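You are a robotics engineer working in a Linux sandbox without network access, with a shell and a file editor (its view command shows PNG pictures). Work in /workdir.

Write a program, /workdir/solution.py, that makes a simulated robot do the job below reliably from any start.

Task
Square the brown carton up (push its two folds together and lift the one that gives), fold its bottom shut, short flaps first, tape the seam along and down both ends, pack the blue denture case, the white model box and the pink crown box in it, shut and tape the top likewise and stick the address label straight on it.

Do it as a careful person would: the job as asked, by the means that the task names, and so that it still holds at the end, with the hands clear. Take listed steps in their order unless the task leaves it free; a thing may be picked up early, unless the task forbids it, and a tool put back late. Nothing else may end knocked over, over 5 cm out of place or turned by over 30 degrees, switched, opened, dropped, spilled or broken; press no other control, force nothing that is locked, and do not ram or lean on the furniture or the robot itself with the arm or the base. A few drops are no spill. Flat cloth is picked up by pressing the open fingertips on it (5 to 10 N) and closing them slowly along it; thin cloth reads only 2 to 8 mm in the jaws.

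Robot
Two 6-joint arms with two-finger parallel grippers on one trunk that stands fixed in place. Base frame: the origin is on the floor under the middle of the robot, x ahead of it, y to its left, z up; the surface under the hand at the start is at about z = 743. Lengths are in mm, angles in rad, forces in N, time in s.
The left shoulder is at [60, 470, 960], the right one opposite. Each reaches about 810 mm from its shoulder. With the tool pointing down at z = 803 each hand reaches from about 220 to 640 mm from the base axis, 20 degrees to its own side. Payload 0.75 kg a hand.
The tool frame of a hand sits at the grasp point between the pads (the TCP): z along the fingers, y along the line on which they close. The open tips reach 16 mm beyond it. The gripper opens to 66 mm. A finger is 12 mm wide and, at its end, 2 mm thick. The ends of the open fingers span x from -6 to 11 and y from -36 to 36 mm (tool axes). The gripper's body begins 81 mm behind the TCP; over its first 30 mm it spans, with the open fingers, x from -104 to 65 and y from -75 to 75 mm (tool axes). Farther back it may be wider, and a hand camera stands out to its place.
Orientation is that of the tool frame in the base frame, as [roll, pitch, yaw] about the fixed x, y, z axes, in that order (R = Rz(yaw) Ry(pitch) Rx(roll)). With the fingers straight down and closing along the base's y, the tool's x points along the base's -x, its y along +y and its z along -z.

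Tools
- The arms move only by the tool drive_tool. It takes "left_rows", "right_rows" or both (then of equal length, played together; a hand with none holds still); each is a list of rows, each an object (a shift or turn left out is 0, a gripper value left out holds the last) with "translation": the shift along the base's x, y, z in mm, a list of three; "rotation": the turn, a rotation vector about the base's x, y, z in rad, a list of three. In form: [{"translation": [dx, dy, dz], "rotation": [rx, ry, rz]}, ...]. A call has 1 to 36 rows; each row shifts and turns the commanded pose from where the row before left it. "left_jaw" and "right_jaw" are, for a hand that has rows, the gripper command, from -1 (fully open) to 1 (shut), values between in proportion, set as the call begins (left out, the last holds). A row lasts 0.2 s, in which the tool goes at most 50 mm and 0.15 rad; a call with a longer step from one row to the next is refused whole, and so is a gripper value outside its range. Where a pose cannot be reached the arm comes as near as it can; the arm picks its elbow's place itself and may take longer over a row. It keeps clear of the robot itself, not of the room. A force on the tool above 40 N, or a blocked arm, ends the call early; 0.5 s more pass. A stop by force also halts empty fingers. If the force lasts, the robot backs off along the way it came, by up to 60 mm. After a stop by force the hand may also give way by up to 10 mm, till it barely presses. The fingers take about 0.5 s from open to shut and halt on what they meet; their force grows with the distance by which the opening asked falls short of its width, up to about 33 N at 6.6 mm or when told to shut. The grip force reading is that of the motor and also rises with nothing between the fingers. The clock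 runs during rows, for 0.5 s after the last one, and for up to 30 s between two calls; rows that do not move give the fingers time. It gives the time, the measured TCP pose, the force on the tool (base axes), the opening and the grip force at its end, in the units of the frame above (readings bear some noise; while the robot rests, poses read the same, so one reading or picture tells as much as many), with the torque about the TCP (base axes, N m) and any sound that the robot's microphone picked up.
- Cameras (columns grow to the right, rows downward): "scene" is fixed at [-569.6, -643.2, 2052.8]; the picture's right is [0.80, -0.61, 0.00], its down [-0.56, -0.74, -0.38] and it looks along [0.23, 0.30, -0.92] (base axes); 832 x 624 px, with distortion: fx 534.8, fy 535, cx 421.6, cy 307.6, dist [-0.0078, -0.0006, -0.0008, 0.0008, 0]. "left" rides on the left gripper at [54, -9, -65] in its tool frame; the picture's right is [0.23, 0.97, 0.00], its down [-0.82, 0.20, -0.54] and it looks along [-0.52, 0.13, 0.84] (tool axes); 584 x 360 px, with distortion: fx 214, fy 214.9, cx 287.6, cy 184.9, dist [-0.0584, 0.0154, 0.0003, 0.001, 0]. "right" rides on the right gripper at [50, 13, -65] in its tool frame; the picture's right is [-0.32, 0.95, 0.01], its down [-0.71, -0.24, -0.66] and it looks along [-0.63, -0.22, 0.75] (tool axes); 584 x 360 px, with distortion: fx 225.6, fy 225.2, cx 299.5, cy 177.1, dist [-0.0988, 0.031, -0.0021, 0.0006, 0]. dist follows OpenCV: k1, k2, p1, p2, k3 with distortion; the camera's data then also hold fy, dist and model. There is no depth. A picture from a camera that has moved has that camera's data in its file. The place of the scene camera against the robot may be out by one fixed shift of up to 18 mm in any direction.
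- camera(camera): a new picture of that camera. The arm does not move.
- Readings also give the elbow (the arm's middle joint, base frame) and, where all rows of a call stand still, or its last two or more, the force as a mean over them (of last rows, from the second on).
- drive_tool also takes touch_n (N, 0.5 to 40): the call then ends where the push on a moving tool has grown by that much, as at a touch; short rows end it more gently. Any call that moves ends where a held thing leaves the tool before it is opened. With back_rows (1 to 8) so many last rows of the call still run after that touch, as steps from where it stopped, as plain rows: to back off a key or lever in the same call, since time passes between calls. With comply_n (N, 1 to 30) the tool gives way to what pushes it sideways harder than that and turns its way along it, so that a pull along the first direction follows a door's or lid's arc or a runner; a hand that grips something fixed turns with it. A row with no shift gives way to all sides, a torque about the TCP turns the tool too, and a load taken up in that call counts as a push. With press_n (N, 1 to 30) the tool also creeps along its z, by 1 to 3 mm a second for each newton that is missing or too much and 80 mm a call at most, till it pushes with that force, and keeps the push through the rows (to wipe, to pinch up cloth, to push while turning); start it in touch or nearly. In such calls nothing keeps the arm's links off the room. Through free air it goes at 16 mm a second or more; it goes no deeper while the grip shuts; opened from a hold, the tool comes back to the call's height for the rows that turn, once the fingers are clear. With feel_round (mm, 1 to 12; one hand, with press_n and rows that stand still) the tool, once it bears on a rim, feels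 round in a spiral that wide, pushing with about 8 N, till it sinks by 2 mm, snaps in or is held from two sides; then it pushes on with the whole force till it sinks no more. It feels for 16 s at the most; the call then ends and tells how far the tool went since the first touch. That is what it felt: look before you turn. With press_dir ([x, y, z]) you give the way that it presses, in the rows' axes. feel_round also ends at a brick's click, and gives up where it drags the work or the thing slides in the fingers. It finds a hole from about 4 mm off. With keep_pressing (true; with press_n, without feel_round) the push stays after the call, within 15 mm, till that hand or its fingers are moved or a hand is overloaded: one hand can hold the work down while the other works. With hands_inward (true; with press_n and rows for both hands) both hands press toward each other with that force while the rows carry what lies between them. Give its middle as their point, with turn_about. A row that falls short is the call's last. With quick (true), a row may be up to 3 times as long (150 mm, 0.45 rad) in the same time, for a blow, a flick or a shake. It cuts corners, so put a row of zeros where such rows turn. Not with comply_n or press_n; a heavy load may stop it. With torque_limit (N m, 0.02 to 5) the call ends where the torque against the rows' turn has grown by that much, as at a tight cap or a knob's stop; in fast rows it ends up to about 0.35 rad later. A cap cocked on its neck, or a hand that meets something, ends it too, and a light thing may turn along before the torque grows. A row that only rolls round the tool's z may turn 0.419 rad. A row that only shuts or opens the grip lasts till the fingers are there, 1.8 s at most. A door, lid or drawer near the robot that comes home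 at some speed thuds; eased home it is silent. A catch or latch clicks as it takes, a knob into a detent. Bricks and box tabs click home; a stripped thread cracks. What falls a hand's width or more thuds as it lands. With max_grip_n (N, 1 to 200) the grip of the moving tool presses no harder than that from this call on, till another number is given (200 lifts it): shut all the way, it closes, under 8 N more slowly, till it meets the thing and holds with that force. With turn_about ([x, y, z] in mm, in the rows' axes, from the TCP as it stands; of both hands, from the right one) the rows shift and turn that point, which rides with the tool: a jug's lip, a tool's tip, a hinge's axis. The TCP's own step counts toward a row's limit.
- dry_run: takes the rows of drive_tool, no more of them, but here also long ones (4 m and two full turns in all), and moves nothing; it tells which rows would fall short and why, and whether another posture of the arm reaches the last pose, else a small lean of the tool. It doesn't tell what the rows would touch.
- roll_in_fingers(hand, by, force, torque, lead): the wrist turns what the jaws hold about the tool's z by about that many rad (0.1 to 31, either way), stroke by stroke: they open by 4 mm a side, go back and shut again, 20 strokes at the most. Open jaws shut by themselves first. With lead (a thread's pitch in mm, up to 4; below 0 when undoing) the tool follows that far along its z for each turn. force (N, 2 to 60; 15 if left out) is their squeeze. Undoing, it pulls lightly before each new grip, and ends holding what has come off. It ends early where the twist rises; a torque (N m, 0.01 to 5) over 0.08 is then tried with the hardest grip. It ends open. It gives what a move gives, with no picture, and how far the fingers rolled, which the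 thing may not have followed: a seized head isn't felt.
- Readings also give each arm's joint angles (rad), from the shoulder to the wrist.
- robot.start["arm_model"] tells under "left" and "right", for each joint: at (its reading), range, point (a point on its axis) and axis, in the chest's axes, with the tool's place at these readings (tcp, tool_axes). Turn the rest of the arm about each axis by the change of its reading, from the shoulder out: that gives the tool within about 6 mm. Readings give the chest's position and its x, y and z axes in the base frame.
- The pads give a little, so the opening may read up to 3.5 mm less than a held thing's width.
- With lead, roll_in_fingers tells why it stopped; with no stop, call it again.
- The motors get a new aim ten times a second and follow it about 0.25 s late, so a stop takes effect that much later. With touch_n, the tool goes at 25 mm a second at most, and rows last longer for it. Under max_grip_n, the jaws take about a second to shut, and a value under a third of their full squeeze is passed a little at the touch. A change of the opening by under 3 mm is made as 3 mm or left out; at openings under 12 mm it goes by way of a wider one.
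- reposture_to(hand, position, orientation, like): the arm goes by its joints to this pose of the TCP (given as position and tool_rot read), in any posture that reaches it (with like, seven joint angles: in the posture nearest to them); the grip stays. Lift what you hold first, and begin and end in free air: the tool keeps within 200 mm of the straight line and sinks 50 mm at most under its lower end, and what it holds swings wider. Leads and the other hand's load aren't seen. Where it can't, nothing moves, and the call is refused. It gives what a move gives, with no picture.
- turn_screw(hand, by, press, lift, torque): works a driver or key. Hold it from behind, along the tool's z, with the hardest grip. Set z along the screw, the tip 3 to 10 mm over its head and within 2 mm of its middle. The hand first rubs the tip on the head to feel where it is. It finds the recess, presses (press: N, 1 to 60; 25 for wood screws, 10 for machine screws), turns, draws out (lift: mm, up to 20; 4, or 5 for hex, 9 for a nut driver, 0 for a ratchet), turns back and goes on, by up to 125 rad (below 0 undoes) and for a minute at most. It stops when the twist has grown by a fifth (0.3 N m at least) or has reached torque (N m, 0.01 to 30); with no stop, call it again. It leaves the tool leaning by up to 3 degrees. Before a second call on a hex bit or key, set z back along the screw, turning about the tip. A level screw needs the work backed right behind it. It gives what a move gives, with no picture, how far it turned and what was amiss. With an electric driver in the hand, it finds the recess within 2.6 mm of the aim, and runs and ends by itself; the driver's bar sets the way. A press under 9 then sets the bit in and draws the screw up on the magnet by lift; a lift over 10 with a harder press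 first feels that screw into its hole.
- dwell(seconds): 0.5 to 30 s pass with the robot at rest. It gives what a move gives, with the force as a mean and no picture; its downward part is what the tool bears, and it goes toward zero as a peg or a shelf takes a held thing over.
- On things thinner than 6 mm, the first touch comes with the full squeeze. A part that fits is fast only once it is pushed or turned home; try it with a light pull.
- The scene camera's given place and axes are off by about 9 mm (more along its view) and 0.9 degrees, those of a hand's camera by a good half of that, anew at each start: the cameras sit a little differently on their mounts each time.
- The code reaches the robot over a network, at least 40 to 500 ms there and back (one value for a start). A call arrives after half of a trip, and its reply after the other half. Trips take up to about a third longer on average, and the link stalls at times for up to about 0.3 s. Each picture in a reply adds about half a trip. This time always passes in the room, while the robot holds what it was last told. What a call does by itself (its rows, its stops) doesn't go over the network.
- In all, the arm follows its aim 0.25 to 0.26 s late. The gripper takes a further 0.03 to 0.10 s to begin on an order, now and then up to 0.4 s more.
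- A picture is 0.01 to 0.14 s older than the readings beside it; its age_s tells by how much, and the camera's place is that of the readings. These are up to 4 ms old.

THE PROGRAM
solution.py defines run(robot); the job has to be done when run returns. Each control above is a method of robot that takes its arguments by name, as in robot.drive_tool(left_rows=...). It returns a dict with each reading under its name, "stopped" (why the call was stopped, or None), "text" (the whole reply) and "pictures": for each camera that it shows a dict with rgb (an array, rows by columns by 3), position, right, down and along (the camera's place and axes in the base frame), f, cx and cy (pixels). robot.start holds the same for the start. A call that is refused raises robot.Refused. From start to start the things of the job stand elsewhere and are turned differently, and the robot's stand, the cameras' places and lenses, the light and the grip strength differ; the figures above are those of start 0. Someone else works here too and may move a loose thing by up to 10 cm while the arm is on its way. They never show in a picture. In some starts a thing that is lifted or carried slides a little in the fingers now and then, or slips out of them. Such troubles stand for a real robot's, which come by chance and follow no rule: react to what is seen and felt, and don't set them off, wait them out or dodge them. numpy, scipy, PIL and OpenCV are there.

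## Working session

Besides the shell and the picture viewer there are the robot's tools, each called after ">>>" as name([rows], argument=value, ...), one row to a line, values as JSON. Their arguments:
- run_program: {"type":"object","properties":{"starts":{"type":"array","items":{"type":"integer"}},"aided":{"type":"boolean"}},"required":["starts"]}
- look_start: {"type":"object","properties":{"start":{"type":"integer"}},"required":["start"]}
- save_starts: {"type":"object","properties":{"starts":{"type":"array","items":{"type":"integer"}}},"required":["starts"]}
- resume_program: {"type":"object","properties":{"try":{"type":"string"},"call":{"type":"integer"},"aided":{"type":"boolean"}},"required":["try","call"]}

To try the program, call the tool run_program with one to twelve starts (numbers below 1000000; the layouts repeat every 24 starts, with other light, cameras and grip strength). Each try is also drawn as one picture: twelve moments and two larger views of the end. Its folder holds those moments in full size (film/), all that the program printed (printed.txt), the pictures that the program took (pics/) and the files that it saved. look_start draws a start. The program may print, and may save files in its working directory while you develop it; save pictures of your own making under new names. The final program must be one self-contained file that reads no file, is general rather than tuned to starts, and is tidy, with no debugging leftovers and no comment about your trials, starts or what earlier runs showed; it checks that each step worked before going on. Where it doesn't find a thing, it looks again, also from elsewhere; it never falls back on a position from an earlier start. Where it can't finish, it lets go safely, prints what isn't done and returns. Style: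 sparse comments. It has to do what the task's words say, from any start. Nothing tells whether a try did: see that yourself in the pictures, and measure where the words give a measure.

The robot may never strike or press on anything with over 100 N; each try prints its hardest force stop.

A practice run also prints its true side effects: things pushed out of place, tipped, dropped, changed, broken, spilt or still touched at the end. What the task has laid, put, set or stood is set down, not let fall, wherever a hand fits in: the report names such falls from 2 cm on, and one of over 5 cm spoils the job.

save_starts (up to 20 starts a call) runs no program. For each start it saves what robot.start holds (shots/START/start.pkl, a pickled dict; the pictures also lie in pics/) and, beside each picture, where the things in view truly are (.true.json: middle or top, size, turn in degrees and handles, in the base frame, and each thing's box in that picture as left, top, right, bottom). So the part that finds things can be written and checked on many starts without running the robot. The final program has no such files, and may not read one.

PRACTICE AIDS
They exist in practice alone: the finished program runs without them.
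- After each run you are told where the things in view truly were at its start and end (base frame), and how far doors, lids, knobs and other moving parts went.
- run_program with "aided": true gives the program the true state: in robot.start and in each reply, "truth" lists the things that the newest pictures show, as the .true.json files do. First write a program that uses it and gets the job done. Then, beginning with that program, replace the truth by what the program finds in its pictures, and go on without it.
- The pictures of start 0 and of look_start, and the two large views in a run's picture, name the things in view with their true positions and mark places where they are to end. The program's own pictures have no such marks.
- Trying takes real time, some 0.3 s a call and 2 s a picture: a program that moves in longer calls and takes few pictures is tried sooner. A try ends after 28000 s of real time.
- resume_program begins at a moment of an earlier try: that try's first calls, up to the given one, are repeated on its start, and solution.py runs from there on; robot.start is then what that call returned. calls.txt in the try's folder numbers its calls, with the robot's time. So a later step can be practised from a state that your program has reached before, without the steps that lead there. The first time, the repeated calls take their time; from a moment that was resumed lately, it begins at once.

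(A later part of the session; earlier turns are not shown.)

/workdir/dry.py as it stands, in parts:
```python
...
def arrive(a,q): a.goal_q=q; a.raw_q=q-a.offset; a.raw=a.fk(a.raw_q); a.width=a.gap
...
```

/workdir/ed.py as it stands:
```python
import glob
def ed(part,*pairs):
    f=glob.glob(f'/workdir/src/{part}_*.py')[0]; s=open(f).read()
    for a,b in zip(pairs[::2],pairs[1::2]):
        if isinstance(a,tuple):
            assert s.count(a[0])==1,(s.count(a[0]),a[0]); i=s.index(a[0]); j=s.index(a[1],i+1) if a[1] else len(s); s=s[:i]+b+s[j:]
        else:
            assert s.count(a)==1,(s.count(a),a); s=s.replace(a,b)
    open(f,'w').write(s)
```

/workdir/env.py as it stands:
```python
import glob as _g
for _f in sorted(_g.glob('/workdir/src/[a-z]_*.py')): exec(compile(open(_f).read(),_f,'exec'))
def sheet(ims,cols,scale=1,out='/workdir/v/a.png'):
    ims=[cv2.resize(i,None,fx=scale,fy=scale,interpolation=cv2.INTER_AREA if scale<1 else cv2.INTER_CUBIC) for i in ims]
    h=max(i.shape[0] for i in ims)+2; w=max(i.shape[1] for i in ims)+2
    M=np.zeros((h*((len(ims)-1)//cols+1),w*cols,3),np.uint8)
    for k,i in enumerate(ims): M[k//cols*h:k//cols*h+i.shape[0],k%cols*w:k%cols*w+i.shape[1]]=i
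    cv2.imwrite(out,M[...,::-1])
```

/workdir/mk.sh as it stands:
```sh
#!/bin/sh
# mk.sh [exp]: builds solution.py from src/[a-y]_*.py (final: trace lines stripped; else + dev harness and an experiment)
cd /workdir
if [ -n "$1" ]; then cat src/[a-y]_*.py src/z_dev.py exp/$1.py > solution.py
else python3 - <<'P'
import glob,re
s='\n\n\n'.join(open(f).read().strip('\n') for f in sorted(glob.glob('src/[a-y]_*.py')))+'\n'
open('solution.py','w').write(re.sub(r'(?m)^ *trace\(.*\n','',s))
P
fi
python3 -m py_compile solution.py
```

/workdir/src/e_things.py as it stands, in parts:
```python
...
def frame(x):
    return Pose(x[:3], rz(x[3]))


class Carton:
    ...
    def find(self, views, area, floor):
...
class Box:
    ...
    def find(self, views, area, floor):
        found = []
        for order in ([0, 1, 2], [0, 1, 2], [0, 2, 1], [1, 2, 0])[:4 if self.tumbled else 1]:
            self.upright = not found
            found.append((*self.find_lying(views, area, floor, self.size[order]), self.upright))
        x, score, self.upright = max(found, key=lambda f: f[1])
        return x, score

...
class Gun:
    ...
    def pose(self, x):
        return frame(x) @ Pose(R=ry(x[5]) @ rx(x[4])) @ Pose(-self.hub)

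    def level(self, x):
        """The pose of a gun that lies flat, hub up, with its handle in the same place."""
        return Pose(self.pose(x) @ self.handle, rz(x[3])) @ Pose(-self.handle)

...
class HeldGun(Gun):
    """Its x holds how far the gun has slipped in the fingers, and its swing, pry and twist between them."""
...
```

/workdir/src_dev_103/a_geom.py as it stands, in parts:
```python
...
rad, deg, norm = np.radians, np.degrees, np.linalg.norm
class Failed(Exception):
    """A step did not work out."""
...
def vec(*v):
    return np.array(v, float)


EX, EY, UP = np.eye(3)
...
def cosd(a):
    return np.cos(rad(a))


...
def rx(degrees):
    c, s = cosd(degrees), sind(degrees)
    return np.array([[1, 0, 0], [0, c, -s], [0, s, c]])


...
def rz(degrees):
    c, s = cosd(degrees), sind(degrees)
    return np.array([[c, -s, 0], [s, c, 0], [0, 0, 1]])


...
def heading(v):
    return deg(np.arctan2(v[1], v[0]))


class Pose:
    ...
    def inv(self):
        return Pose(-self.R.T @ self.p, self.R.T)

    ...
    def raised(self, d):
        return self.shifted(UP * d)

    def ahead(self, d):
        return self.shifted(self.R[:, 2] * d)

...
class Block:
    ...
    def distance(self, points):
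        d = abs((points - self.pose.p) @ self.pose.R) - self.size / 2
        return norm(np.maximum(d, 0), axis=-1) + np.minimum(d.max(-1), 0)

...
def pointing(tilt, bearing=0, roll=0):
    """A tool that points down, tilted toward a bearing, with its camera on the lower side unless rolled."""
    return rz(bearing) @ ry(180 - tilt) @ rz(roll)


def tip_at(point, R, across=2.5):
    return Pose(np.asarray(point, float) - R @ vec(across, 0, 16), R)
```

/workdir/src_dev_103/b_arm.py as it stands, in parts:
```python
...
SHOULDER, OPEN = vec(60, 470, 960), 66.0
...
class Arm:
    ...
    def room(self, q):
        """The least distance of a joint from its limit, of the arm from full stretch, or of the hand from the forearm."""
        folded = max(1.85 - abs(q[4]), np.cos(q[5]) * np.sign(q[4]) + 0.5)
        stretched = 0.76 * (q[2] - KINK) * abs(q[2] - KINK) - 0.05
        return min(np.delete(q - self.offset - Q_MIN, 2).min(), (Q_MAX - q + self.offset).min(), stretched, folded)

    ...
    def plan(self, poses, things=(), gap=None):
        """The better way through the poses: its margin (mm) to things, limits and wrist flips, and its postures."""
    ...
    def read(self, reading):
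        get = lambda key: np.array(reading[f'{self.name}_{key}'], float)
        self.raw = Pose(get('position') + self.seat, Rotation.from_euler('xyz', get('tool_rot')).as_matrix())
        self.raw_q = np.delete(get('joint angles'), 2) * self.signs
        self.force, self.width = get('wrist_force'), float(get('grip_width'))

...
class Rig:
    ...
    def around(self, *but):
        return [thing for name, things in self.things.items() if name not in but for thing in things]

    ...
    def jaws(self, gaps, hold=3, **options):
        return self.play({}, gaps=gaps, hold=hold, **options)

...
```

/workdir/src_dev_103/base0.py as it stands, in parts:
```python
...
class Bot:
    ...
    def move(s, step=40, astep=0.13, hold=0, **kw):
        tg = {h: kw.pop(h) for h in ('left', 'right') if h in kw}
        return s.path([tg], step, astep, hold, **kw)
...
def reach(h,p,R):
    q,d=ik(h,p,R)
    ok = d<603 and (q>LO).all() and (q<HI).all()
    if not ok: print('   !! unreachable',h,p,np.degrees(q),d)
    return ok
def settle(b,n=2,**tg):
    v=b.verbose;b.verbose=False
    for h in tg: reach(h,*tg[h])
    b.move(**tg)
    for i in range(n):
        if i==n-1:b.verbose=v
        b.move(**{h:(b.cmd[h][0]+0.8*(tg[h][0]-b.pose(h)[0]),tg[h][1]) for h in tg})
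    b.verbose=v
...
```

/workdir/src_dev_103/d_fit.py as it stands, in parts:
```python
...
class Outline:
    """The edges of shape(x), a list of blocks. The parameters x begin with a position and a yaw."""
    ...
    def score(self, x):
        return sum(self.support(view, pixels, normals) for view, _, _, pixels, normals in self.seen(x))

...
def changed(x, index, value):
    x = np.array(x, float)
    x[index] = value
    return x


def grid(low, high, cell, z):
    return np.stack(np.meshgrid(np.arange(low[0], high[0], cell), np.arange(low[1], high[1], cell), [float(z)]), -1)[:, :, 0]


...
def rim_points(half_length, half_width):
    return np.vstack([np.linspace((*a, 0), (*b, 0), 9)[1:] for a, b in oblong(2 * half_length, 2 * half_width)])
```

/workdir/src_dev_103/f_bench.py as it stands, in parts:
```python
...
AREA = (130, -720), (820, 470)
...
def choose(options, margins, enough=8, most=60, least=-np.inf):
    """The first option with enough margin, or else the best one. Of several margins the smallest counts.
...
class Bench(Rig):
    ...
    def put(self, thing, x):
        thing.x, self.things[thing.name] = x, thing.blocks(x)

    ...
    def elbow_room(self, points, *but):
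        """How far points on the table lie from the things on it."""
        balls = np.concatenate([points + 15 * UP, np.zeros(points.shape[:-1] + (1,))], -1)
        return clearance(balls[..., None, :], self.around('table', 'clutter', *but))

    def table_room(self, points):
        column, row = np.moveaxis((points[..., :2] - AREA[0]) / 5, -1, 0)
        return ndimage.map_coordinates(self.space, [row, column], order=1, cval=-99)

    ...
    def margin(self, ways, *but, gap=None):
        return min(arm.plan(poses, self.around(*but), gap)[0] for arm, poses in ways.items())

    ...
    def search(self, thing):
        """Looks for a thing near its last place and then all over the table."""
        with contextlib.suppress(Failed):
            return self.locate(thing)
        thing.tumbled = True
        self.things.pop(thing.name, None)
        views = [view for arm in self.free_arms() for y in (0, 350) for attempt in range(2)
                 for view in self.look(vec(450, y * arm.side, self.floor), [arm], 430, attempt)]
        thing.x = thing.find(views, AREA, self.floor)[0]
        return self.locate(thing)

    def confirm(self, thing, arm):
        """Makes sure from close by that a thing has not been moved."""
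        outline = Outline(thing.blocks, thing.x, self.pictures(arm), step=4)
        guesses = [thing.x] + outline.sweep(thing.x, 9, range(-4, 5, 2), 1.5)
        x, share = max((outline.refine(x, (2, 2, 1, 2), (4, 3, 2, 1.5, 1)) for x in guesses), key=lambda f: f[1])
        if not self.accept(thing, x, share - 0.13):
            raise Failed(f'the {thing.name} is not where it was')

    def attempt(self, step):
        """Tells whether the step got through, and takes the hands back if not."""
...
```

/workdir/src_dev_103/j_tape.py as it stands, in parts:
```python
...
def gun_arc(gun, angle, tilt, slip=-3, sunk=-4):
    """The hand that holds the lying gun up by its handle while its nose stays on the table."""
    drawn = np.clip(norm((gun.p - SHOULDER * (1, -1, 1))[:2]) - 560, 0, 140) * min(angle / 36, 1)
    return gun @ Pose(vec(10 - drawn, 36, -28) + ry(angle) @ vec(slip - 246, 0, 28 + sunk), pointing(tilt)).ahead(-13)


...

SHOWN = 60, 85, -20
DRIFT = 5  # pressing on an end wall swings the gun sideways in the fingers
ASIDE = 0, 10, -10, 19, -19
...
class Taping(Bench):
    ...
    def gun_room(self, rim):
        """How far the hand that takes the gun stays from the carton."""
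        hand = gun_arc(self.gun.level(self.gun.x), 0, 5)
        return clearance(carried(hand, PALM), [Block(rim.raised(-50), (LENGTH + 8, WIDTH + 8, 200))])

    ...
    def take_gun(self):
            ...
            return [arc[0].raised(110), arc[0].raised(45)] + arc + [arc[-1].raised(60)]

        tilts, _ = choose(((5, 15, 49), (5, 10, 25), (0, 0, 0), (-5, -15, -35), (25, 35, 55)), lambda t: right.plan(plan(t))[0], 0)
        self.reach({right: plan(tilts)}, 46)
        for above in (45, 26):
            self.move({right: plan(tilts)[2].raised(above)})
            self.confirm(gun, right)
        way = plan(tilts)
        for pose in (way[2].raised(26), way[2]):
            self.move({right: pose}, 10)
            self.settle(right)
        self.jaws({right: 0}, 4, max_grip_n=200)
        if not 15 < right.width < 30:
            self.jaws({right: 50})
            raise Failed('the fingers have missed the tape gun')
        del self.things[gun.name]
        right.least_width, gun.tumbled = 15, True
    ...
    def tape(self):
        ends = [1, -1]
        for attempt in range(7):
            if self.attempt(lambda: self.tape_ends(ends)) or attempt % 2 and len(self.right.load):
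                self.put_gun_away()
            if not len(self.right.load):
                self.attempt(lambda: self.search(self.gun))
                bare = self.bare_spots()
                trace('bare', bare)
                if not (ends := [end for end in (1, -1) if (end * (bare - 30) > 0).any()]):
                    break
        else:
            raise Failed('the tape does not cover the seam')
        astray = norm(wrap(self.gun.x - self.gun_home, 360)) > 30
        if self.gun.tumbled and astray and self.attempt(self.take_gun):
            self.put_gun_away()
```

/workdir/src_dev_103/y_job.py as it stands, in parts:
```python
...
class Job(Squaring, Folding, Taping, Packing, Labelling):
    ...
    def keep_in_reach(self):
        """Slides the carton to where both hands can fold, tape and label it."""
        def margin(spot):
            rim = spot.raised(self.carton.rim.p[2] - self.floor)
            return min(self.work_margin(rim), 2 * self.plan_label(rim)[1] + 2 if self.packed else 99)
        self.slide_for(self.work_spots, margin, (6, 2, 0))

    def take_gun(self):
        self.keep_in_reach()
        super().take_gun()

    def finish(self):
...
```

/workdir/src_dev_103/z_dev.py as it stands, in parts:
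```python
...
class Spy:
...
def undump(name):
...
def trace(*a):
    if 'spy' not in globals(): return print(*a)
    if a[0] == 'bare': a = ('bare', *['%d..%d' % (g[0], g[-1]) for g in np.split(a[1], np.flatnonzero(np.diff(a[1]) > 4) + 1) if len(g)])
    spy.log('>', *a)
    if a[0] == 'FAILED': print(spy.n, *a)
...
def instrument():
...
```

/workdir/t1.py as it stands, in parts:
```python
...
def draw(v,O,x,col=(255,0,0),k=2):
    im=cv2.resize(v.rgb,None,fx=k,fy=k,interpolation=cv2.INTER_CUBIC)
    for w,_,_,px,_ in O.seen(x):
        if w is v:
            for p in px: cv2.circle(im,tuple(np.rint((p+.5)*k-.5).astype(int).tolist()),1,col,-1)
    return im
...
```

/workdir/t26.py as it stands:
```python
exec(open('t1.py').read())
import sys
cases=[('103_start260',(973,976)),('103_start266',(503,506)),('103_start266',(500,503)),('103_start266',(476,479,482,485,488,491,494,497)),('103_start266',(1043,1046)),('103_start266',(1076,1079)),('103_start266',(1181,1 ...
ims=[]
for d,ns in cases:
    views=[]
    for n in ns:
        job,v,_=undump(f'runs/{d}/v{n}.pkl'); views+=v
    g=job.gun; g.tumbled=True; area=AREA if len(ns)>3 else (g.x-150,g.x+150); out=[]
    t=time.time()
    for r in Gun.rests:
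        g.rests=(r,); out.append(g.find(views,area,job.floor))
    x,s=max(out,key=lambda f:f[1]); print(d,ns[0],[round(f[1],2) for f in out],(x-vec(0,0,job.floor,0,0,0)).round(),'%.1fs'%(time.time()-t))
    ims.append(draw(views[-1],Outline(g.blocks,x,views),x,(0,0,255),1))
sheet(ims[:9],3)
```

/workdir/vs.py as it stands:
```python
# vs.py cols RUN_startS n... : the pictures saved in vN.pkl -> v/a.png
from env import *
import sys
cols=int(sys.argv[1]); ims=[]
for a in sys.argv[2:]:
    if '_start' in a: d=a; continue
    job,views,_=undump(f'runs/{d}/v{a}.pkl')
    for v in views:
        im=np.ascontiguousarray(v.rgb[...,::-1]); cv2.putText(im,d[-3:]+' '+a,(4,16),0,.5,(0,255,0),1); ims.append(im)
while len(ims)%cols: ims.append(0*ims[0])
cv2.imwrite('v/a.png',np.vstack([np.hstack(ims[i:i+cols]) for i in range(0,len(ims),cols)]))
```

```bash
cd /workdir && export OMP_NUM_THREADS=1 && python3 - <<'P'
from ed import ed
ed('j',("    def take_gun(self):","        for pose in (way[2].raised(26), way[2]):"),
'''    def tip_gun(self):
        """Tips a gun that stands on edge over to the side that has more room."""
        right, gun = self.right, self.gun
        foot = frame(changed(gun.x, 2, self.floor))
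        ground = lambda side: foot @ (grid((-170, 40), (131, 131), 30, 0) * (1, side, 1))
        side, _ = choose((1, -1), (lambda s: self.elbow_room(ground(s), gun.name).min(),
                                   lambda s: self.table_room(ground(s)).min() + 40), 99)
        places = foot @ (vec((0, -70, 190), (0, -70, 85), (0, 45, 95), (0, 30, 170)) * (1, side, 1))
        ways = ([tip_at(p, pointing(tilt, heading(foot.p - right.shoulder))) for p in places] for tilt in (0, 15, 30, -15, 42))
        way, _ = choose(ways, lambda way: self.margin({right: way}, gun.name, gap=0))
        self.reach({right: way}, 0)
        self.move({right: way[1]}, 18)
        self.settle(right, within=3)
        self.move({right: way[2:]}, 8)

    def find_gun(self):
        for _ in range(3):
            self.search(self.gun)
            if abs(cosd(self.gun.x[4])) > 0.7:
                return
            self.tip_gun()
        raise Failed('the tape gun does not lie flat')

    def raising_way(self, swivel, tilts):
        gun = self.gun
        nose, roll = Pose(gun.pose(gun.x).p), Pose(R=rz(180 * (gun.x[4] > 90)))
        place = lambda angle: nose @ Pose(R=rz(np.interp(angle, (10, 70), (0, swivel)))) @ nose.inv() @ gun.level(gun.x)
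        arc = [gun_arc(place(a), a, np.interp(a, (0, 40, 90), tilts)) @ roll for a in range(0, 91, 10)]
        return [arc[0].raised(110), arc[0].raised(45)] + arc + [arc[-1].raised(60)]

    def take_gun(self):
        """Stands the gun on its nose and lifts it by the end of its handle."""
        right, gun = self.right, self.gun
        trace('gun room', round(self.gun_room(self.carton.rim)))
        self.held = HeldGun(right)
        (swivel, tilts), _ = choose(itertools.product((0, 30, -30, 60, -60, 90, -90), RAISING), lambda option: right.plan(
            self.raising_way(*option), self.around(gun.name, 'table') if option[0] else (), 46)[0], 0)
        trace('raise', swivel, tilts, round(_))
        self.reach({right: self.raising_way(swivel, tilts)}, 46)
        for above in (45, 26):
            self.move({right: self.raising_way(swivel, tilts)[2].raised(above)})
            self.confirm(gun, right)
        way = self.raising_way(swivel, tilts)
''',
"self.attempt(lambda: self.search(self.gun))","self.attempt(self.find_gun)",
"SHOWN = 60, 85, -20\n","RAISING = (5, 15, 49), (5, 10, 25), (0, 0, 0), (-5, -15, -35), (25, 35, 55), (-25, -30, -35)  # the tilts of the hand\nSHOWN = 60, 85, -20\n")
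ed('y',"    def take_gun(self):\n        self.keep_in_reach()","    def take_gun(self):\n        if self.gun.tumbled:\n            self.find_gun()\n        self.keep_in_reach()")
ed('f',"        thing.x = thing.find(views, AREA, self.floor)[0]\n","        self.put(thing, thing.find(views, AREA, self.floor)[0])\n")
P
cat > t28.py <<'P'
exec(open('t1.py').read())
job,v,_=undump('runs/103_start265/v462.pkl'); g=job.gun; right=job.right
def best():
    return choose(itertools.product((0, 30, -30, 60, -60, 90, -90), RAISING), lambda option: right.plan(job.raising_way(*option), job.around(g.name, 'table') if option[0] else (), 46)[0], 0)
job.put(g,vec(595,-284,job.floor+28,-62,179,-3)); print(best(),job.gun_home,job.carton.x)
G=np.random.default_rng(0); bad=0; n=0; from collections import Counter; C=Counter()
while n<150:
    x=vec(*(vec(520,-340)+G.normal(size=2)*60),job.floor+28,G.uniform(-180,180),180*G.integers(2),0)
    job.put(g,x)
    if job.gun_room(job.carton.rim)<5 or job.elbow_room(g.pose(x)@vec((0,0,0),(-290,36,0),(-106,60,0))*(1,1,0)+UP*job.floor,g.name).min()<10: continue
    n+=1; o,m=best(); C[o]+=1
    if m<-103 or -100<m<0: bad+=1; print(x.round(),o,round(m),'handle',distance(right,g.pose(x)@g.handle).round())
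print(bad,n,C)
P
time python3 t28.py
```

```text
((30, (5, 15, 49)), np.float64(0.6707294410190134)) [ 552.9 -453.   773.7    9.     0.     0. ] [ 355.7 -134.2  743.9  -86.2    1.7   90.    90.    90.    90. ]
[ 607. -222.  773. -150.  180.    0.] (0, (-25, -30, -35)) -129 handle 733.0
[ 599. -319.  773.  -94.  180.    0.] (-30, (-25, -30, -35)) -105 handle 636.0
[ 599. -302.  773. -142.    0.    0.] (0, (-25, -30, -35)) -105 handle 682.0
[ 629. -419.  773.  162.  180.    0.] (0, (-25, -30, -35)) -106 handle 686.0
[ 614. -366.  773.  165.    0.    0.] (0, (-25, -30, -35)) -118 handle 693.0
[ 582. -330.  773.  116.    0.    0.] (30, (-25, -30, -35)) -103 handle 602.0
[ 619. -285.  773. -114.    0.    0.] (0, (-25, -30, -35)) -105 handle 669.0
[ 615. -415.  773. -114.  180.    0.] (0, (-25, -30, -35)) -105 handle 652.0
[ 608. -343.  773. -154.  180.    0.] (0, (-25, -30, -35)) -117 handle 695.0
[ 571. -280.  773.  171.    0.    0.] (0, (-25, -30, -35)) -103 handle 672.0
[ 564. -258.  773.  160.    0.    0.] (0, (-25, -30, -35)) -104 handle 663.0
11 150 Counter({(0, (5, 15, 49)): 80, (0, (-25, -30, -35)): 35, (0, (0, 0, 0)): 17, (0, (-5, -15, -35)): 10, (0, (25, 35, 55)): 2, (30, (5, 15, 49)): 2, (0, (5, 10, 25)): 2, (-30, (-25, -30, -35)): 1, (30, (-25, -30, -35)): 1})
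real	0m5.405s
user	0m5.292s
sys	0m0.088s
```

```bash
cd /workdir && cat > exp/q3.py <<'P'
def run(robot):
    global spy
    t=robot.start['time_s']
    cands=[]
    for R,N in (('103_start265',459),('103_start266',469),('103_start260',973)):
        if 'spy' not in globals(): spy=Spy(robot,N)
        job,views,_=undump('/workdir/runs/%s/v%d.pkl'%(R,N))
        cands.append((norm(job.right.raw.p-job.right.seat-robot.start['right_position']),N,job))
    d,spy.n,job=min(cands,key=lambda c:c[0]); print(d,spy.n)
    instrument()
    for a in job.arms: a.read(robot.start)
    for step in ('find_gun','take_gun','put_gun_away','find_gun'):
        try: getattr(job,step)()
        except Failed as e: trace('FAILED',step,e); break
        trace('==',step)
P
./mk.sh q3; ls runs/103_start265/v45*.pkl runs/103_start265/v46*.pkl runs/103_start266/v46*.pkl
```

```text
runs/103_start265/v450.pkl
runs/103_start265/v453.pkl
runs/103_start265/v456.pkl
runs/103_start265/v459.pkl
runs/103_start265/v462.pkl
runs/103_start265/v467.pkl
runs/103_start266/v466.pkl
runs/103_start266/v469.pkl
```

>>> resume_program(try="103_start266", call=469, aided=true)

```text
start 266: the program ran to its end; ended at 1000 s after 31 calls; force stops 0; side effects: none; picture: runs/104_start266/film.png
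truly, at the start (base frame, mm): brown carton middle [392.0, 21.0, 734.0], turned -68.0 degrees; blue denture case middle [333.0, 179.0, 753.0], turned -154.0 degrees; brown carton inside top [355.0, 6.0, 806.0], turned -68.0 degrees; white model box middle [402.0, 317.0, 754.0], turned 158.0 degrees; pink crown box middle [442.0, 241.0, 744.0], turned 8.0 degrees; address label middle [517.0, 247.0, 807.0], turned -84.0 degrees; brass thumb nut middle [447.0, 530.0, 849.0], turned -109.0 degrees; new pink lower denture middle [398.0, 425.0, 742.0], turned -61.0 degrees; label feeder middle [543.0, 250.0, 770.0], turned -84.0 degrees; articulator top plate middle [431.0, 588.0, 844.0], turned -109.0 degrees; blue upper cast middle [411.0, 596.0, 826.0], turned -109.0 degrees; pink upper denture middle [406.0, 597.0, 800.0], turned -109.0 degrees; brass thumb nut middle [479.0, 625.0, 849.0], turned -109.0 degrees; cracked brown lower denture middle [406.0, 597.0, 782.0], turned -109.0 degrees; articulator frame middle [422.0, 592.0, 793.0], turned -109.0 degrees; brown carton left bottom flap middle [309.0, 19.0, 740.0], turned to 0.0 degrees (shut 90.0, open 0.0)
truly, at the end (base frame, mm): brown carton middle [256.0, -116.0, 849.0], turned -98.0 degrees; blue denture case middle [333.0, 179.0, 753.0], turned -154.0 degrees; brown carton inside top [327.0, -126.0, 888.0], turned -98.0 degrees; white model box middle [402.0, 317.0, 754.0], turned 158.0 degrees; pink crown box middle [442.0, 241.0, 744.0], turned 8.0 degrees; address label middle [517.0, 247.0, 807.0], turned -84.0 degrees; red tape gun middle [454.0, -353.0, 780.0], turned 7.0 degrees; brown carton back wall middle [398.0, -136.0, 849.0], turned to 90.1 degrees (shut 90.0, open 0.0); brown carton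 back bottom flap middle [363.0, -131.0, 894.0], turned to 90.3 degrees (shut 90.0, open 0.0); brown carton back top flap middle [398.0, -136.0, 767.0], turned to 0.3 degrees (shut 90.0, open 0.0); black brush wheel middle [430.0, -470.0, 738.0], turned 118.0 degrees; brown carton front bottom flap middle [291.0, -121.0, 894.0], turned to 90.3 degrees (shut 90.0, open 0.0); yellow mop wheel middle [526.0, -531.0, 738.0], turned 129.0 degrees; brown carton left bottom flap middle [336.0, -61.0, 890.0], turned to 89.9 degrees (shut 90.0, open 0.0); white felt cone middle [390.0, -539.0, 756.0], turned 62.0 degrees; white felt wheel middle [703.0, -410.0, 738.0], turned 65.0 degrees
truly, parts that move: brown carton left bottom flap turns from 90 (shut) to 0 (open) degrees: 0 at the start, 0 to 102.6 on the way, 89.9 at the end; brown carton left wall turns from 90 (shut) to 0 (open) degrees: 2 at the start, 2 to 135 on the way, 89.9 at the end; brown carton left top flap turns from 90 (shut) to 0 (open) degrees: 0 at the start, 0 to 0 on the way, 0 at the end; brown carton front bottom flap turns from 90 (shut) to 0 (open) degrees: 0 at the start, 0 to 90.3 on the way, 90.3 at the end; brown carton front top flap turns from 90 (shut) to 0 (open) degrees: 0 at the start, -0.7 to 4.5 on the way, 0.8 at the end; brown carton back bottom flap turns from 90 (shut) to 0 (open) degrees: 0 at the start, -0.3 to 90.3 on the way, 90.3 at the end; brown carton back wall turns from 90 (shut) to 0 (open) degrees: 178 at the start, 45 to 178 on the way, 90.1 at the end; brown carton back top flap turns from 90 (shut) to 0 (open) degrees: 0 at the start, -2.4 to 2.1 on the way, 0.3 at the end
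0.14142135623734164 469
500 FAILED find_gun the tape gun does not lie flat
```

```bash
cd /workdir && cat runs/104_start266/log.txt | cut -c1-200
```

```text
#470 look:1285 R tip 203,98,53 lag -2,0,-1 push 0,0,0 F -1,10,1 w66
#473 look:1285 R tip 139,92,78 lag -2,1,-1 push 0,0,0 F 3,-7,-2 w66
#475 > see tape 502 -375 760 -3 -1 0 0.29 [([439.0, -354.0, 779.0], 2.0)]
#476 look:1285 R tip 268,92,103 lag -2,1,-0 push 0,0,0 F -0,11,2 w66
#478 > see tape 451 -181 791 103 91 -7 0.45 [([439.0, -354.0, 779.0], 2.0)]
#479 tip_gun:1788 R tip 71,105,29 lag -1,2,-2 push 0,0,0 F 7,-14,-3 w0
#480 tip_gun:1789 R tip 72,105,-75 lag -2,3,-3 push 0,0,0 F -1,2,3 w0
#481 tip_gun:1790 R tip 71,108,-80 lag -1,-0,2 push 0,0,0 F 5,-12,1 w0
#482 tip_gun:1791 R tip 74,8,7 lag -2,-0,-0 push 0,0,0 F -0,-1,-4 w0
#483 look:1285 R tip 113,-49,81 lag -1,0,-1 push 0,0,0 F -4,6,1 w66
#486 look:1285 R tip 55,-73,104 lag -3,1,1 push 0,0,0 F 6,-6,-2 w66
#488 > see tape 482 -351 785 1 -91 -23 0.69 []
#489 tip_gun:1788 R tip 316,19,26 lag -3,2,1 push 0,0,0 F -0,-8,-1 w0
#490 tip_gun:1789 R tip 315,19,-77 lag -2,1,-1 push 0,0,0 F -0,1,3 w0
#491 tip_gun:1791 R tip 217,38,6 lag -3,2,1 push 0,0,0 F 0,-1,-4 w0
#492 look:1285 R tip 253,-62,75 lag -2,1,-1 push 0,0,0 F -2,5,1 w66
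#495 look:1285 R tip 190,-62,98 lag -3,0,1 push 0,0,0 F 4,-5,-2 w66
#497 > see tape 472 -277 786 29 -91 -21 0.72 [([433.0, -299.0, 780.0], 29.0)]
#498 tip_gun:1788 R tip 106,15,27 lag -3,2,0 push 0,0,0 F 4,-9,-1 w0
#499 tip_gun:1789 R tip 105,16,-78 lag -2,1,-0 push 0,0,0 F -1,2,2 w0
#500 tip_gun:1791 R tip 202,47,6 lag -4,0,1 push 0,0,0 F 1,-1,-4 w0
#500 > FAILED find_gun the tape gun does not lie flat
```

View /workdir/runs/104_start266/film.png

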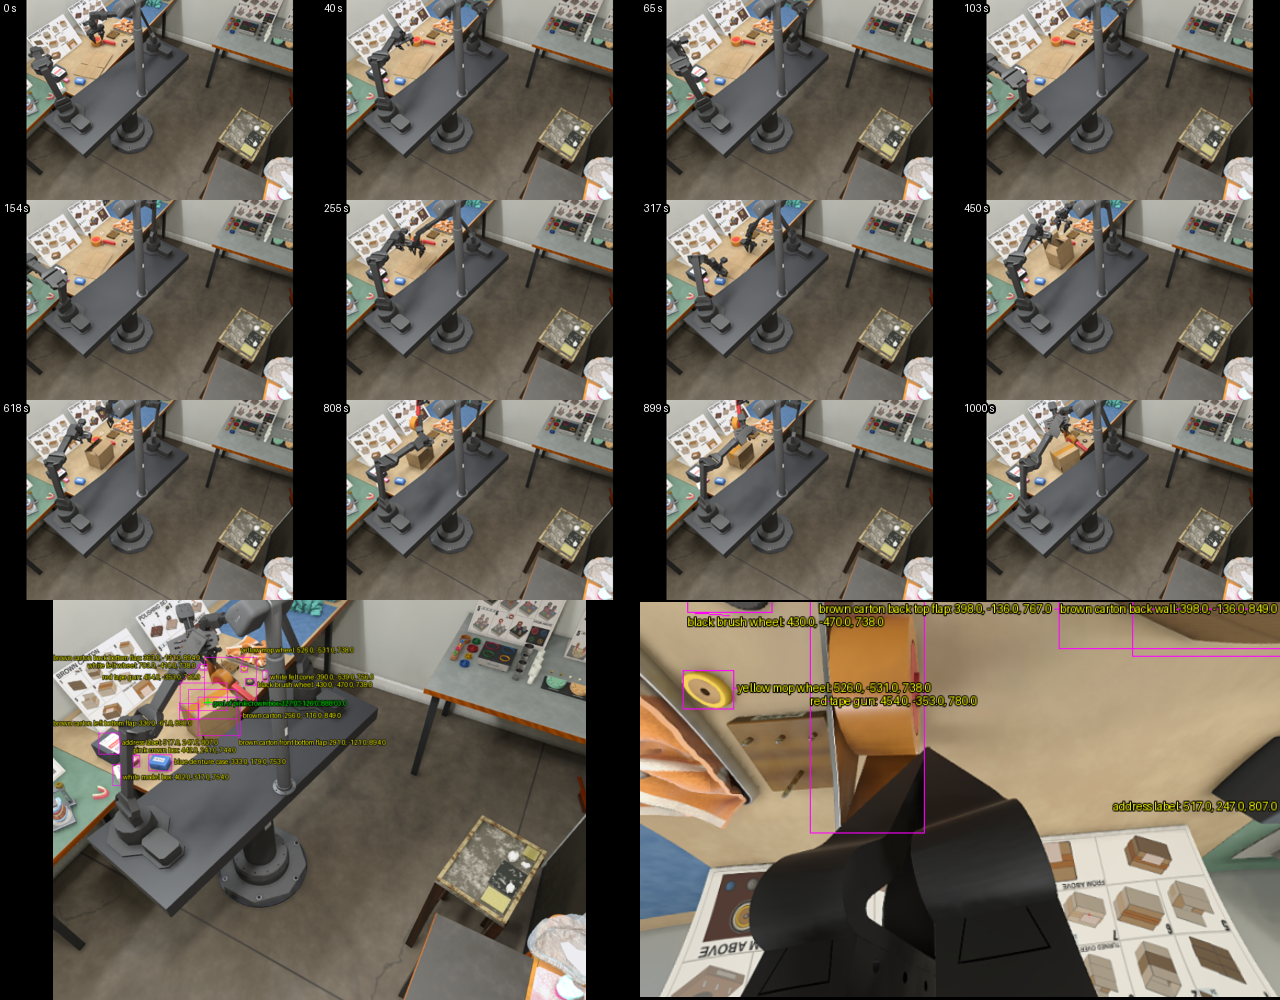

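```bash
cd /workdir && export OMP_NUM_THREADS=1 && cat > t27.py <<'P'
exec(open('t1.py').read())
views=[]
for n in (472,475,478):
    job,v,_=undump(f'runs/104_start266/v{n}.pkl'); views+=v
g=job.gun; g.tumbled=True; area=(g.x-150,g.x+150); print(g.x,job.floor)
m0=match; r0=Outline.refine
def match(*a):
    r=m0(*a); print('match',r[0].p.round(),round(r[0].yaw),'%.2f'%r[1],end=' '); return r
def refine(*a):
    r=r0(*a); print(r[0].round(),'%.2f'%r[1],'%.0f'%a[0].score(r[0])); return r
Outline.refine=refine
x,s=g.find(views,area,job.floor); print(x,s)
O=Outline(g.blocks,x,views)
x2,s2=O.refine(vec(482,-351,785,1,-91,-23),(5,5,2,4,4,4))
sheet([draw(v,O,k,(0,0,255),1) for k in (x,x2) for v in views],len(views),.8)
P
python3 t27.py
```

```text
[ 626.2 -262.   763.    20.7    0.     0. ] 731.9704827235955
match [ 486. -342.  786.] 24 0.48 [ 483. -347.  760.   14.   -0.    0.] 0.34 3
match [ 422. -410.  786.] -152 0.32 [ 430. -403.  762. -150.   -1.    1.] 0.28 3
match [ 506. -366.  786.] -4 0.29 [ 502. -375.  760.   -3.   -1.    0.] 0.45 8
match [ 478. -318.  786.] 64 0.65 [ 479. -322.  758.   54.  179.   -0.] 0.19 -2
match [ 450. -398.  786.] -124 0.17 [ 458. -402.  758. -137.  179.   -2.] 0.26 -4
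match [ 566. -494.  786.] -52 0.27 [ 559. -486.  757.  -43.  180.    1.] 0.25 0
match [ 438. -202.  786.] 112 0.71 [ 450. -180.  788.  100.  -86.  -20.] 0.42 18
match [ 434. -206.  786.] 120 0.64 [ 444. -180.  788.  107.  -89.  -20.] 0.25 4
match [ 566. -406.  786.] -36 0.73 [ 571. -431.  786.  -38.  -90.  -21.] 0.27 -6
match [ 438. -202.  786.] 112 0.71 [ 451. -181.  791.  103.   91.   -7.] 0.51 10
match [ 434. -206.  786.] 120 0.64 [ 441. -181.  789.  112.   90.   -7.] 0.51 4
match [ 566. -406.  786.] -36 0.73 [ 582. -414.  789.  -40.   90.   -7.] 0.26 -3
[ 450.5 -181.   791.   103.1   90.8   -7.4] 0.4474626865671642
[ 481. -352.  784.    3.  -91.  -24.] 0.62 70
```

View /workdir/v/a.png

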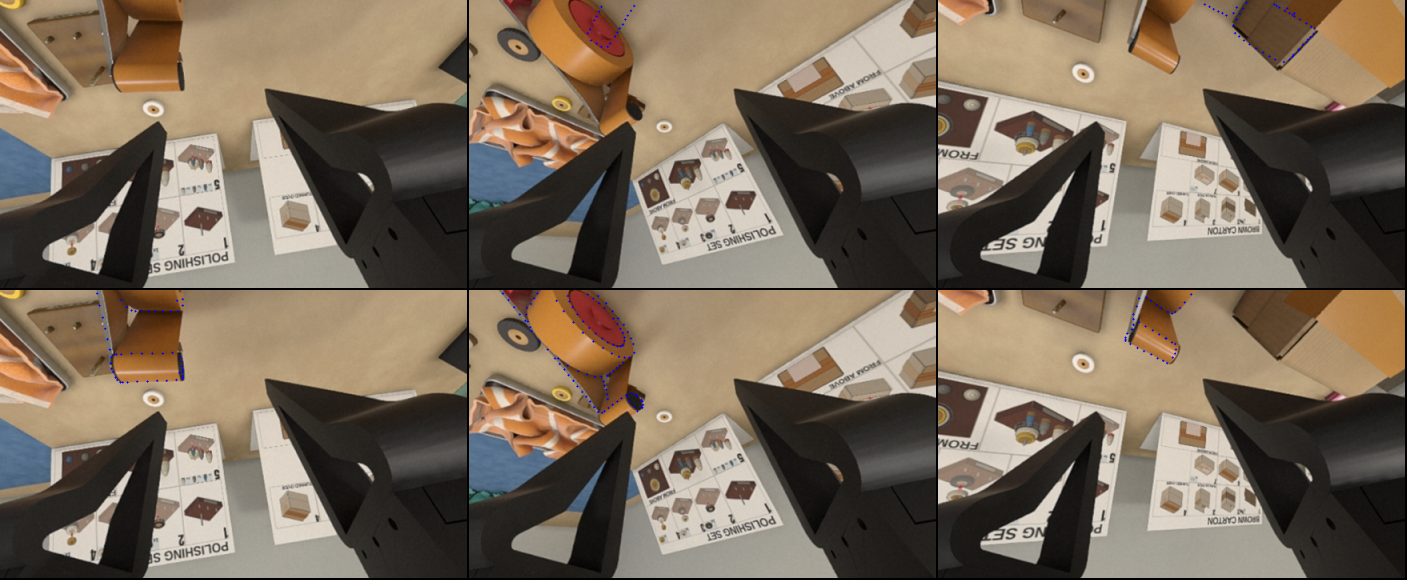

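```bash
cd /workdir && export OMP_NUM_THREADS=1 && python3 - <<'P'
from ed import ed
ed('e',"                found.append((x, min(score, share - 0.06 * self.tumbled)))\n",
"                found.append((x, min(score, share - 0.06, outline.score(x) / 100) if self.tumbled else min(score, share)))\n")
ed('j',("    def tip_gun(self):","    def find_gun(self):"),
'''    def tip_gun(self):
        """Rolls a gun that stands on edge over by its handle, to the side that has more room."""
        right, gun = self.right, self.gun
        grip = Pose(changed(gun.pose(gun.x) @ gun.handle, 2, self.floor + 25), rz(gun.x[3]))

        def rolling(side, tilt, roll):
            arc = [grip @ Pose(vec(0, side * a / 3, a / 2), rx(-side * a) @ pointing(tilt, 0, roll)) for a in range(0, 56, 11)]
            return [arc[0].raised(130), arc[0].raised(45)] + arc + [arc[-1].ahead(-70), arc[-1].ahead(-70).raised(50)]

        def room(option):
            ground = grip.raised(-25) @ (grid((70, 30), (250, 111), 20, 0) * (1, option[0], 1))
            return min(self.elbow_room(ground, gun.name).min(), 8 + self.table_room(ground).min() / 10)

        way = rolling(*choose(((side, tilt, roll) for tilt in (10, 25, 0) for roll in (0, 180) for side in (1, -1)),
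                              (room, lambda o: self.margin({right: rolling(*o)}, gun.name, 'table', 'clutter', gap=56)), 9)[0])
        self.reach({right: way}, 56)
        for pose in way[1:3]:
            self.move({right: pose}, 14)
            self.settle(right)
        self.jaws({right: 0}, 4, max_grip_n=200)
        self.move({right: way[3:-2]}, 10, 0.08, hold=1)
        self.jaws({right: OPEN})
        self.move({right: way[-2:]}, 12)

''',
'''        for _ in range(3):
            self.search(self.gun)
            if abs(cosd(self.gun.x[4])) > 0.7:
                return
            self.tip_gun()
        raise Failed''','''        for _ in range(3):
            self.search(self.gun)
            if abs(cosd(self.gun.x[4])) > 0.7:
                return
            self.attempt(self.tip_gun)
        raise Failed''')
P
sed -i 's/print(d,ns\[0\],\[round(f\[1\],2) for f in out\]/print(d,ns[0],["%.2f"%f[1] for f in out]/' t26.py; python3 t26.py; cat > t29.py <<'P'
import sys; sys.argv=['x','','-c','-v']
exec(open('dry.py').read())
for R,N,x in (('103_start266',469,(482,-351,55,1,-91,-23)),('103_start260',973,(495,-458,53,18,-91,-23)),('103_start260',973,(495,-358,53,70,90,-7)),('103_start260',973,(495,-358,53,-70,90,-7)),('103_start260',973,(495,-358,53,170,90,-7))):
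    job,v,_=undump(f'runs/{R}/v{N}.pkl'); job.robot=Fake
    for a in job.arms: arrive(a,a.goal_q)
    job.put(job.gun,vec(*x)+vec(0,0,job.floor,0,0,0))
    c0=choose
    def choose(*a,**k):
        r=c0(*a,**k); print('   choice',r); return r
    try: job.tip_gun()
    except Failed as e: print('FAILED',e)
    choose=c0; print(R,x)
P
python3 t29.py
```

```text
103_start260 973 ['0.25', '0.05', '0.55', '0.32'] [ 495. -458.   53.   18.  -91.  -23.] 4.2s
103_start266 503 ['0.18', '0.04', '0.46', '0.43'] [ 484. -350.   55.    2.  -92.  -21.] 4.0s
103_start266 500 ['0.12', '0.03', '0.52', '0.50'] [ 484. -350.   55.    3.  -91.  -20.] 4.2s
103_start266 476 ['0.26', '0.06', '0.53', '0.48'] [ 483. -351.   53.    1.  -92.  -22.] 12.0s
103_start266 1043 ['0.05', '0.09', '0.62', '0.61'] [ 480. -242.   54.   14.  -90.  -22.] 4.2s
103_start266 1076 ['0.12', '-0.06', '0.46', '0.42'] [ 482. -242.   53.   15.  -91.  -20.] 3.6s
103_start266 1181 ['0.11', '-0.09', '0.63', '0.33'] [ 549. -155.   55.   22.  -91.  -21.] 3.0s
103_start266 1214 ['0.14', '-0.08', '0.57', '0.33'] [ 550. -155.   54.   22.  -91.  -21.] 3.1s
103_start265 459 ['0.17', '0.59', '0.06', '0.14'] [ 594. -284.   29.  -62.  178.   -3.] 3.2s
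099_start250 498 ['0.18', '0.65', '0.07', '0.04'] [ 468. -242.   29.    9.  177.   -3.] 3.7s
103_start260 426 ['0.60', '0.23', '0.18', '0.17'] [ 568. -419.   26.   18.   -2.    1.] 4.1s
   choice ((-1, 10, 0), np.float64(3.5821305012280638))
    right tape gun -18 ['tip_gun:79']
103_start266 (482, -351, 55, 1, -91, -23)
   choice ((1, 10, 0), np.float64(12.774695819161764))
    right tape gun -16 ['tip_gun:79']
103_start260 (495, -458, 53, 18, -91, -23)
   choice ((1, 25, 0), np.float64(-1.368947663766984))
    right tape gun -13 ['tip_gun:79']
103_start260 (495, -358, 53, 70, 90, -7)
   choice ((-1, 25, 0), np.float64(-21.61895863031964))
    right tape gun -13 ['tip_gun:79']
103_start260 (495, -358, 53, -70, 90, -7)
   choice ((1, 0, 180), np.float64(9.027030394589762))
    right tape gun -13 ['tip_gun:79']
103_start260 (495, -358, 53, 170, 90, -7)
```

```bash
cd /workdir && export OMP_NUM_THREADS=1 && python3 - <<'P'
from ed import ed
ed('j',("    def tip_gun(self):","        self.reach({right: way}, 56)"),
'''    def tip_gun(self):
        """Rolls a gun that stands on edge over by its handle, and shifts it to where there is most room."""
        right, gun = self.right, self.gun
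        foot = Pose(changed(gun.pose(gun.x) @ gun.handle, 2, self.floor), rz(gun.x[3]))
        ground = lambda shift: foot @ (rim_points(90, 55) + (160, shift, 0))
        shift, _ = choose((0, 20, -20, 40, -40), (lambda s: self.elbow_room(ground(s), gun.name).min() - 10,
                                                  lambda s: self.table_room(ground(s)).min()))

        def rolling(side, tilt, roll):
            arc = [foot @ Pose((0, shift * a / 55, 25 + a / 2), rx(side * a) @ pointing(tilt, 0, roll)) for a in range(0, 56, 11)]
            return [arc[0].raised(130), arc[0].raised(45)] + arc + [arc[-1].ahead(-45), arc[-1].ahead(-45).raised(60)]

        way, _ = choose((rolling(side, tilt, roll) for tilt in (10, 25, 0) for roll in (0, 180) for side in (1, -1)),
                        lambda way: self.margin({right: way}, gun.name, 'table', gap=56))
        trace('tip', shift, round(_))
''')
P
sed -i "s/print('   choice',r)/print('   choice',r if np.isscalar(r[0]) else (r[0][-1].R[:,2].round(2),r[1]))/" t29.py; python3 t29.py; ./mk.sh q3
```

```text
   choice (20, np.float64(-30.76339658016534))
   choice (array([ 0.2,  0.8, -0.6]), np.float64(22.329285890559106))
tip 20 22
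    right tape gun -18 ['tip_gun:79']
    right tape gun -10 ['tip_gun:81']
103_start266 (482, -351, 55, 1, -91, -23)
   choice (40, np.float64(2.8691733533251096))
   choice (array([-0.1,  0.8, -0.6]), np.float64(38.03501931800863))
tip 40 38
    right tape gun -16 ['tip_gun:79']
103_start260 (495, -458, 53, 18, -91, -23)
   choice (-20, np.float64(13.161253151816751))
   choice (array([ 0.8,  0.1, -0.5]), np.float64(30.808043932094726))
tip -20 31
    right tape gun -13 ['tip_gun:79']
103_start260 (495, -358, 53, 70, 90, -7)
   choice (40, np.float64(8.043508119890411))
   choice (array([ 0.8, -0.1, -0.5]), np.float64(-21.618958630319526))
tip 40 -22
    right tape gun -13 ['tip_gun:79']
103_start260 (495, -358, 53, -70, 90, -7)
   choice (40, np.float64(12.878319644972354))
   choice (array([ 0.1,  0.8, -0.6]), np.float64(-3.8144835643747186))
tip 40 -4
    right tape gun -13 ['tip_gun:79']
103_start260 (495, -358, 53, 170, 90, -7)
```

>>> resume_program(try="103_start266", call=469, aided=true)

```text
start 266: the program ran to its end; ended at 1123 s after 97 calls; force stops 0; side effects: none; picture: runs/105_start266/film.png
truly, at the start (base frame, mm): brown carton middle [392.0, 21.0, 734.0], turned -68.0 degrees; blue denture case middle [333.0, 179.0, 753.0], turned -154.0 degrees; brown carton inside top [355.0, 6.0, 806.0], turned -68.0 degrees; white model box middle [402.0, 317.0, 754.0], turned 158.0 degrees; pink crown box middle [442.0, 241.0, 744.0], turned 8.0 degrees; address label middle [517.0, 247.0, 807.0], turned -84.0 degrees; brass thumb nut middle [447.0, 530.0, 849.0], turned -109.0 degrees; new pink lower denture middle [398.0, 425.0, 742.0], turned -61.0 degrees; label feeder middle [543.0, 250.0, 770.0], turned -84.0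 degrees; articulator top plate middle [431.0, 588.0, 844.0], turned -109.0 degrees; blue upper cast middle [411.0, 596.0, 826.0], turned -109.0 degrees; pink upper denture middle [406.0, 597.0, 800.0], turned -109.0 degrees; brass thumb nut middle [479.0, 625.0, 849.0], turned -109.0 degrees; cracked brown lower denture middle [406.0, 597.0, 782.0], turned -109.0 degrees; articulator frame middle [422.0, 592.0, 793.0], turned -109.0 degrees; brown carton left bottom flap middle [309.0, 19.0, 740.0], turned to 0.0 degrees (shut 90.0, open 0.0)
truly, at the end (base frame, mm): brown carton middle [322.0, -138.0, 849.0], turned -80.0 degrees; blue denture case middle [333.0, 179.0, 753.0], turned -154.0 degrees; brown carton inside top [392.0, -126.0, 888.0], turned -80.0 degrees; white model box middle [402.0, 317.0, 754.0], turned 158.0 degrees; pink crown box middle [442.0, 241.0, 744.0], turned 8.0 degrees; address label middle [517.0, 247.0, 807.0], turned -84.0 degrees; blue felt cone middle [401.0, -398.0, 748.0], turned 97.0 degrees; brown carton right wall middle [410.0, -227.0, 849.0], turned to 89.9 degrees (shut 90.0, open 0.0); red tape gun middle [444.0, -352.0, 767.0], turned -4.0 degrees; black brush wheel middle [430.0, -470.0, 738.0], turned 118.0 degrees; white felt cone middle [390.0, -539.0, 756.0], turned 62.0 degrees; brown carton right bottom flap middle [404.0, -192.0, 890.0], turned to 90.0 degrees (shut 90.0, open 0.0); yellow mop wheel middle [526.0, -531.0, 738.0], turned 129.0 degrees; brown carton right top flap middle [410.0, -227.0, 771.0], turned to -0.0 degrees (shut 90.0, open 0.0); brown carton front bottom flap middle [357.0, -132.0, 894.0], turned to 90.3 degrees (shut 90.0, open 0.0); brass thumb nut middle [447.0, 530.0, 849.0],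 turned -109.0 degrees
truly, parts that move: brown carton left bottom flap turns from 90 (shut) to 0 (open) degrees: 0 at the start, 0 to 90 on the way, 90 at the end; brown carton right bottom flap turns from 90 (shut) to 0 (open) degrees: 90 at the start, 90 to 90 on the way, 90 at the end; brown carton back bottom flap turns from 90 (shut) to 0 (open) degrees: 90.3 at the start, 90.3 to 90.3 on the way, 90.3 at the end; brown carton right wall turns from 90 (shut) to 0 (open) degrees: 89.9 at the start, 89.9 to 89.9 on the way, 89.9 at the end; brown carton back wall turns from 90 (shut) to 0 (open) degrees: 90.1 at the start, 90.1 to 90.1 on the way, 90.1 at the end; brown carton front bottom flap turns from 90 (shut) to 0 (open) degrees: 90.3 at the start, 90.3 to 90.3 on the way, 90.3 at the end; brown carton left wall turns from 90 (shut) to 0 (open) degrees: 89.9 at the start, 89.9 to 89.9 on the way, 89.9 at the end; brown carton front top flap turns from 90 (shut) to 0 (open) degrees: 0.7 at the start, 0.7 to 0.7 on the way, 0.7 at the end
0.3605551275463706 469
566 FAILED take_gun the tape gun is not to be seen
```

```bash
cd /workdir && grep -v "look:" runs/105_start266/log.txt | cut -c1-200; ls runs/105_start266/*.pkl | tr '\n' ' '; python3 vs.py 3 105_start266 521 524 527 560 563 566
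```

```text
#475 > see tape 566 -357 792 -11 89 -8 0.14 [([439.0, -354.0, 779.0], 2.0)]
#478 > see tape 453 -179 788 100 -89 -20 0.15 [([439.0, -354.0, 779.0], 2.0)]
#509 > see tape 482 -350 790 3 89 -7 0.53 [([439.0, -354.0, 779.0], 2.0)]
#509 > tip 20 23
#510 tip_gun:1793 R tip 226,-91,-23 lag -3,1,-1 push 0,0,0 F -1,1,2 w56
#511 tip_gun:1795 R tip 227,-91,-108 lag -3,1,-1 push 0,0,0 F -1,1,2 w56
#512 tip_gun:1796 R tip 224,-90,-110 lag -0,-0,0 push 0,0,0 F 2,-5,1 w56
#513 tip_gun:1795 R tip 224,-92,-155 lag -0,2,1 push 0,0,0 F -0,2,2 w56
#514 tip_gun:1796 R tip 224,-91,-154 lag -0,1,-0 push 0,0,0 F 1,-4,2 w56
#515 tip_gun:1797 R tip 224,-90,-154 lag -0,0,-1 push 0,0,0 F 2,-3,1 w34
#516 tip_gun:1798 R tip 193,-87,-121 lag -3,2,1 push 0,0,0 F -3,-3,1 w34
#517 tip_gun:1799 R tip 193,-86,-120 lag -3,0,0 push 0,0,0 F -2,-5,2 w66
#518 tip_gun:1800 R tip 228,-99,-32 lag -2,1,-2 push 0,0,0 F -1,1,-4 w66
#524 > see tape 488 -339 761 1 -4 0 0.40 [([444.0, -352.0, 767.0], -4.0)]
#524 > == find_gun
#530 > see tape 488 -339 760 -0 -3 -1 0.38 [([444.0, -352.0, 767.0], -4.0)]
#533 > see tape 487 -339 761 -2 -3 1 0.37 [([444.0, -352.0, 767.0], -4.0)]
#563 > see tape 489 -338 760 -0 -2 -0 0.37 [([444.0, -352.0, 767.0], -4.0)]
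#566 > see tape 487 -338 760 -2 -2 2 0.38 [([444.0, -352.0, 767.0], -4.0)]
#566 > FAILED take_gun the tape gun is not to be seen
runs/105_start266/v472.pkl runs/105_start266/v475.pkl runs/105_start266/v478.pkl runs/105_start266/v482.pkl runs/105_start266/v485.pkl runs/105_start266/v488.pkl runs/105_start266/v491.pkl runs/105_start266/v494.pkl runs/105_start266/v497.pkl runs/105_start266/v500.pkl runs/105_start266/v503.pkl runs/105_start266/v506.pkl runs/105_start266/v509.pkl runs/105_start266/v521.pkl runs/105_start266/v524.pkl runs/105_start266/v527.pkl runs/105_start266/v530.pkl runs/105_start266/v533.pkl runs/105_start266/v536.pkl runs/105_start266/v539.pkl runs/105_start266/v542.pkl runs/105_start266/v545.pkl runs/105_start266/v548.pkl runs/105_start266/v551.pkl runs/105_start266/v554.pkl runs/105_start266/v557.pkl runs/105_start266/v560.pkl runs/105_start266/v563.pkl runs/105_start266/v566.pkl 
```

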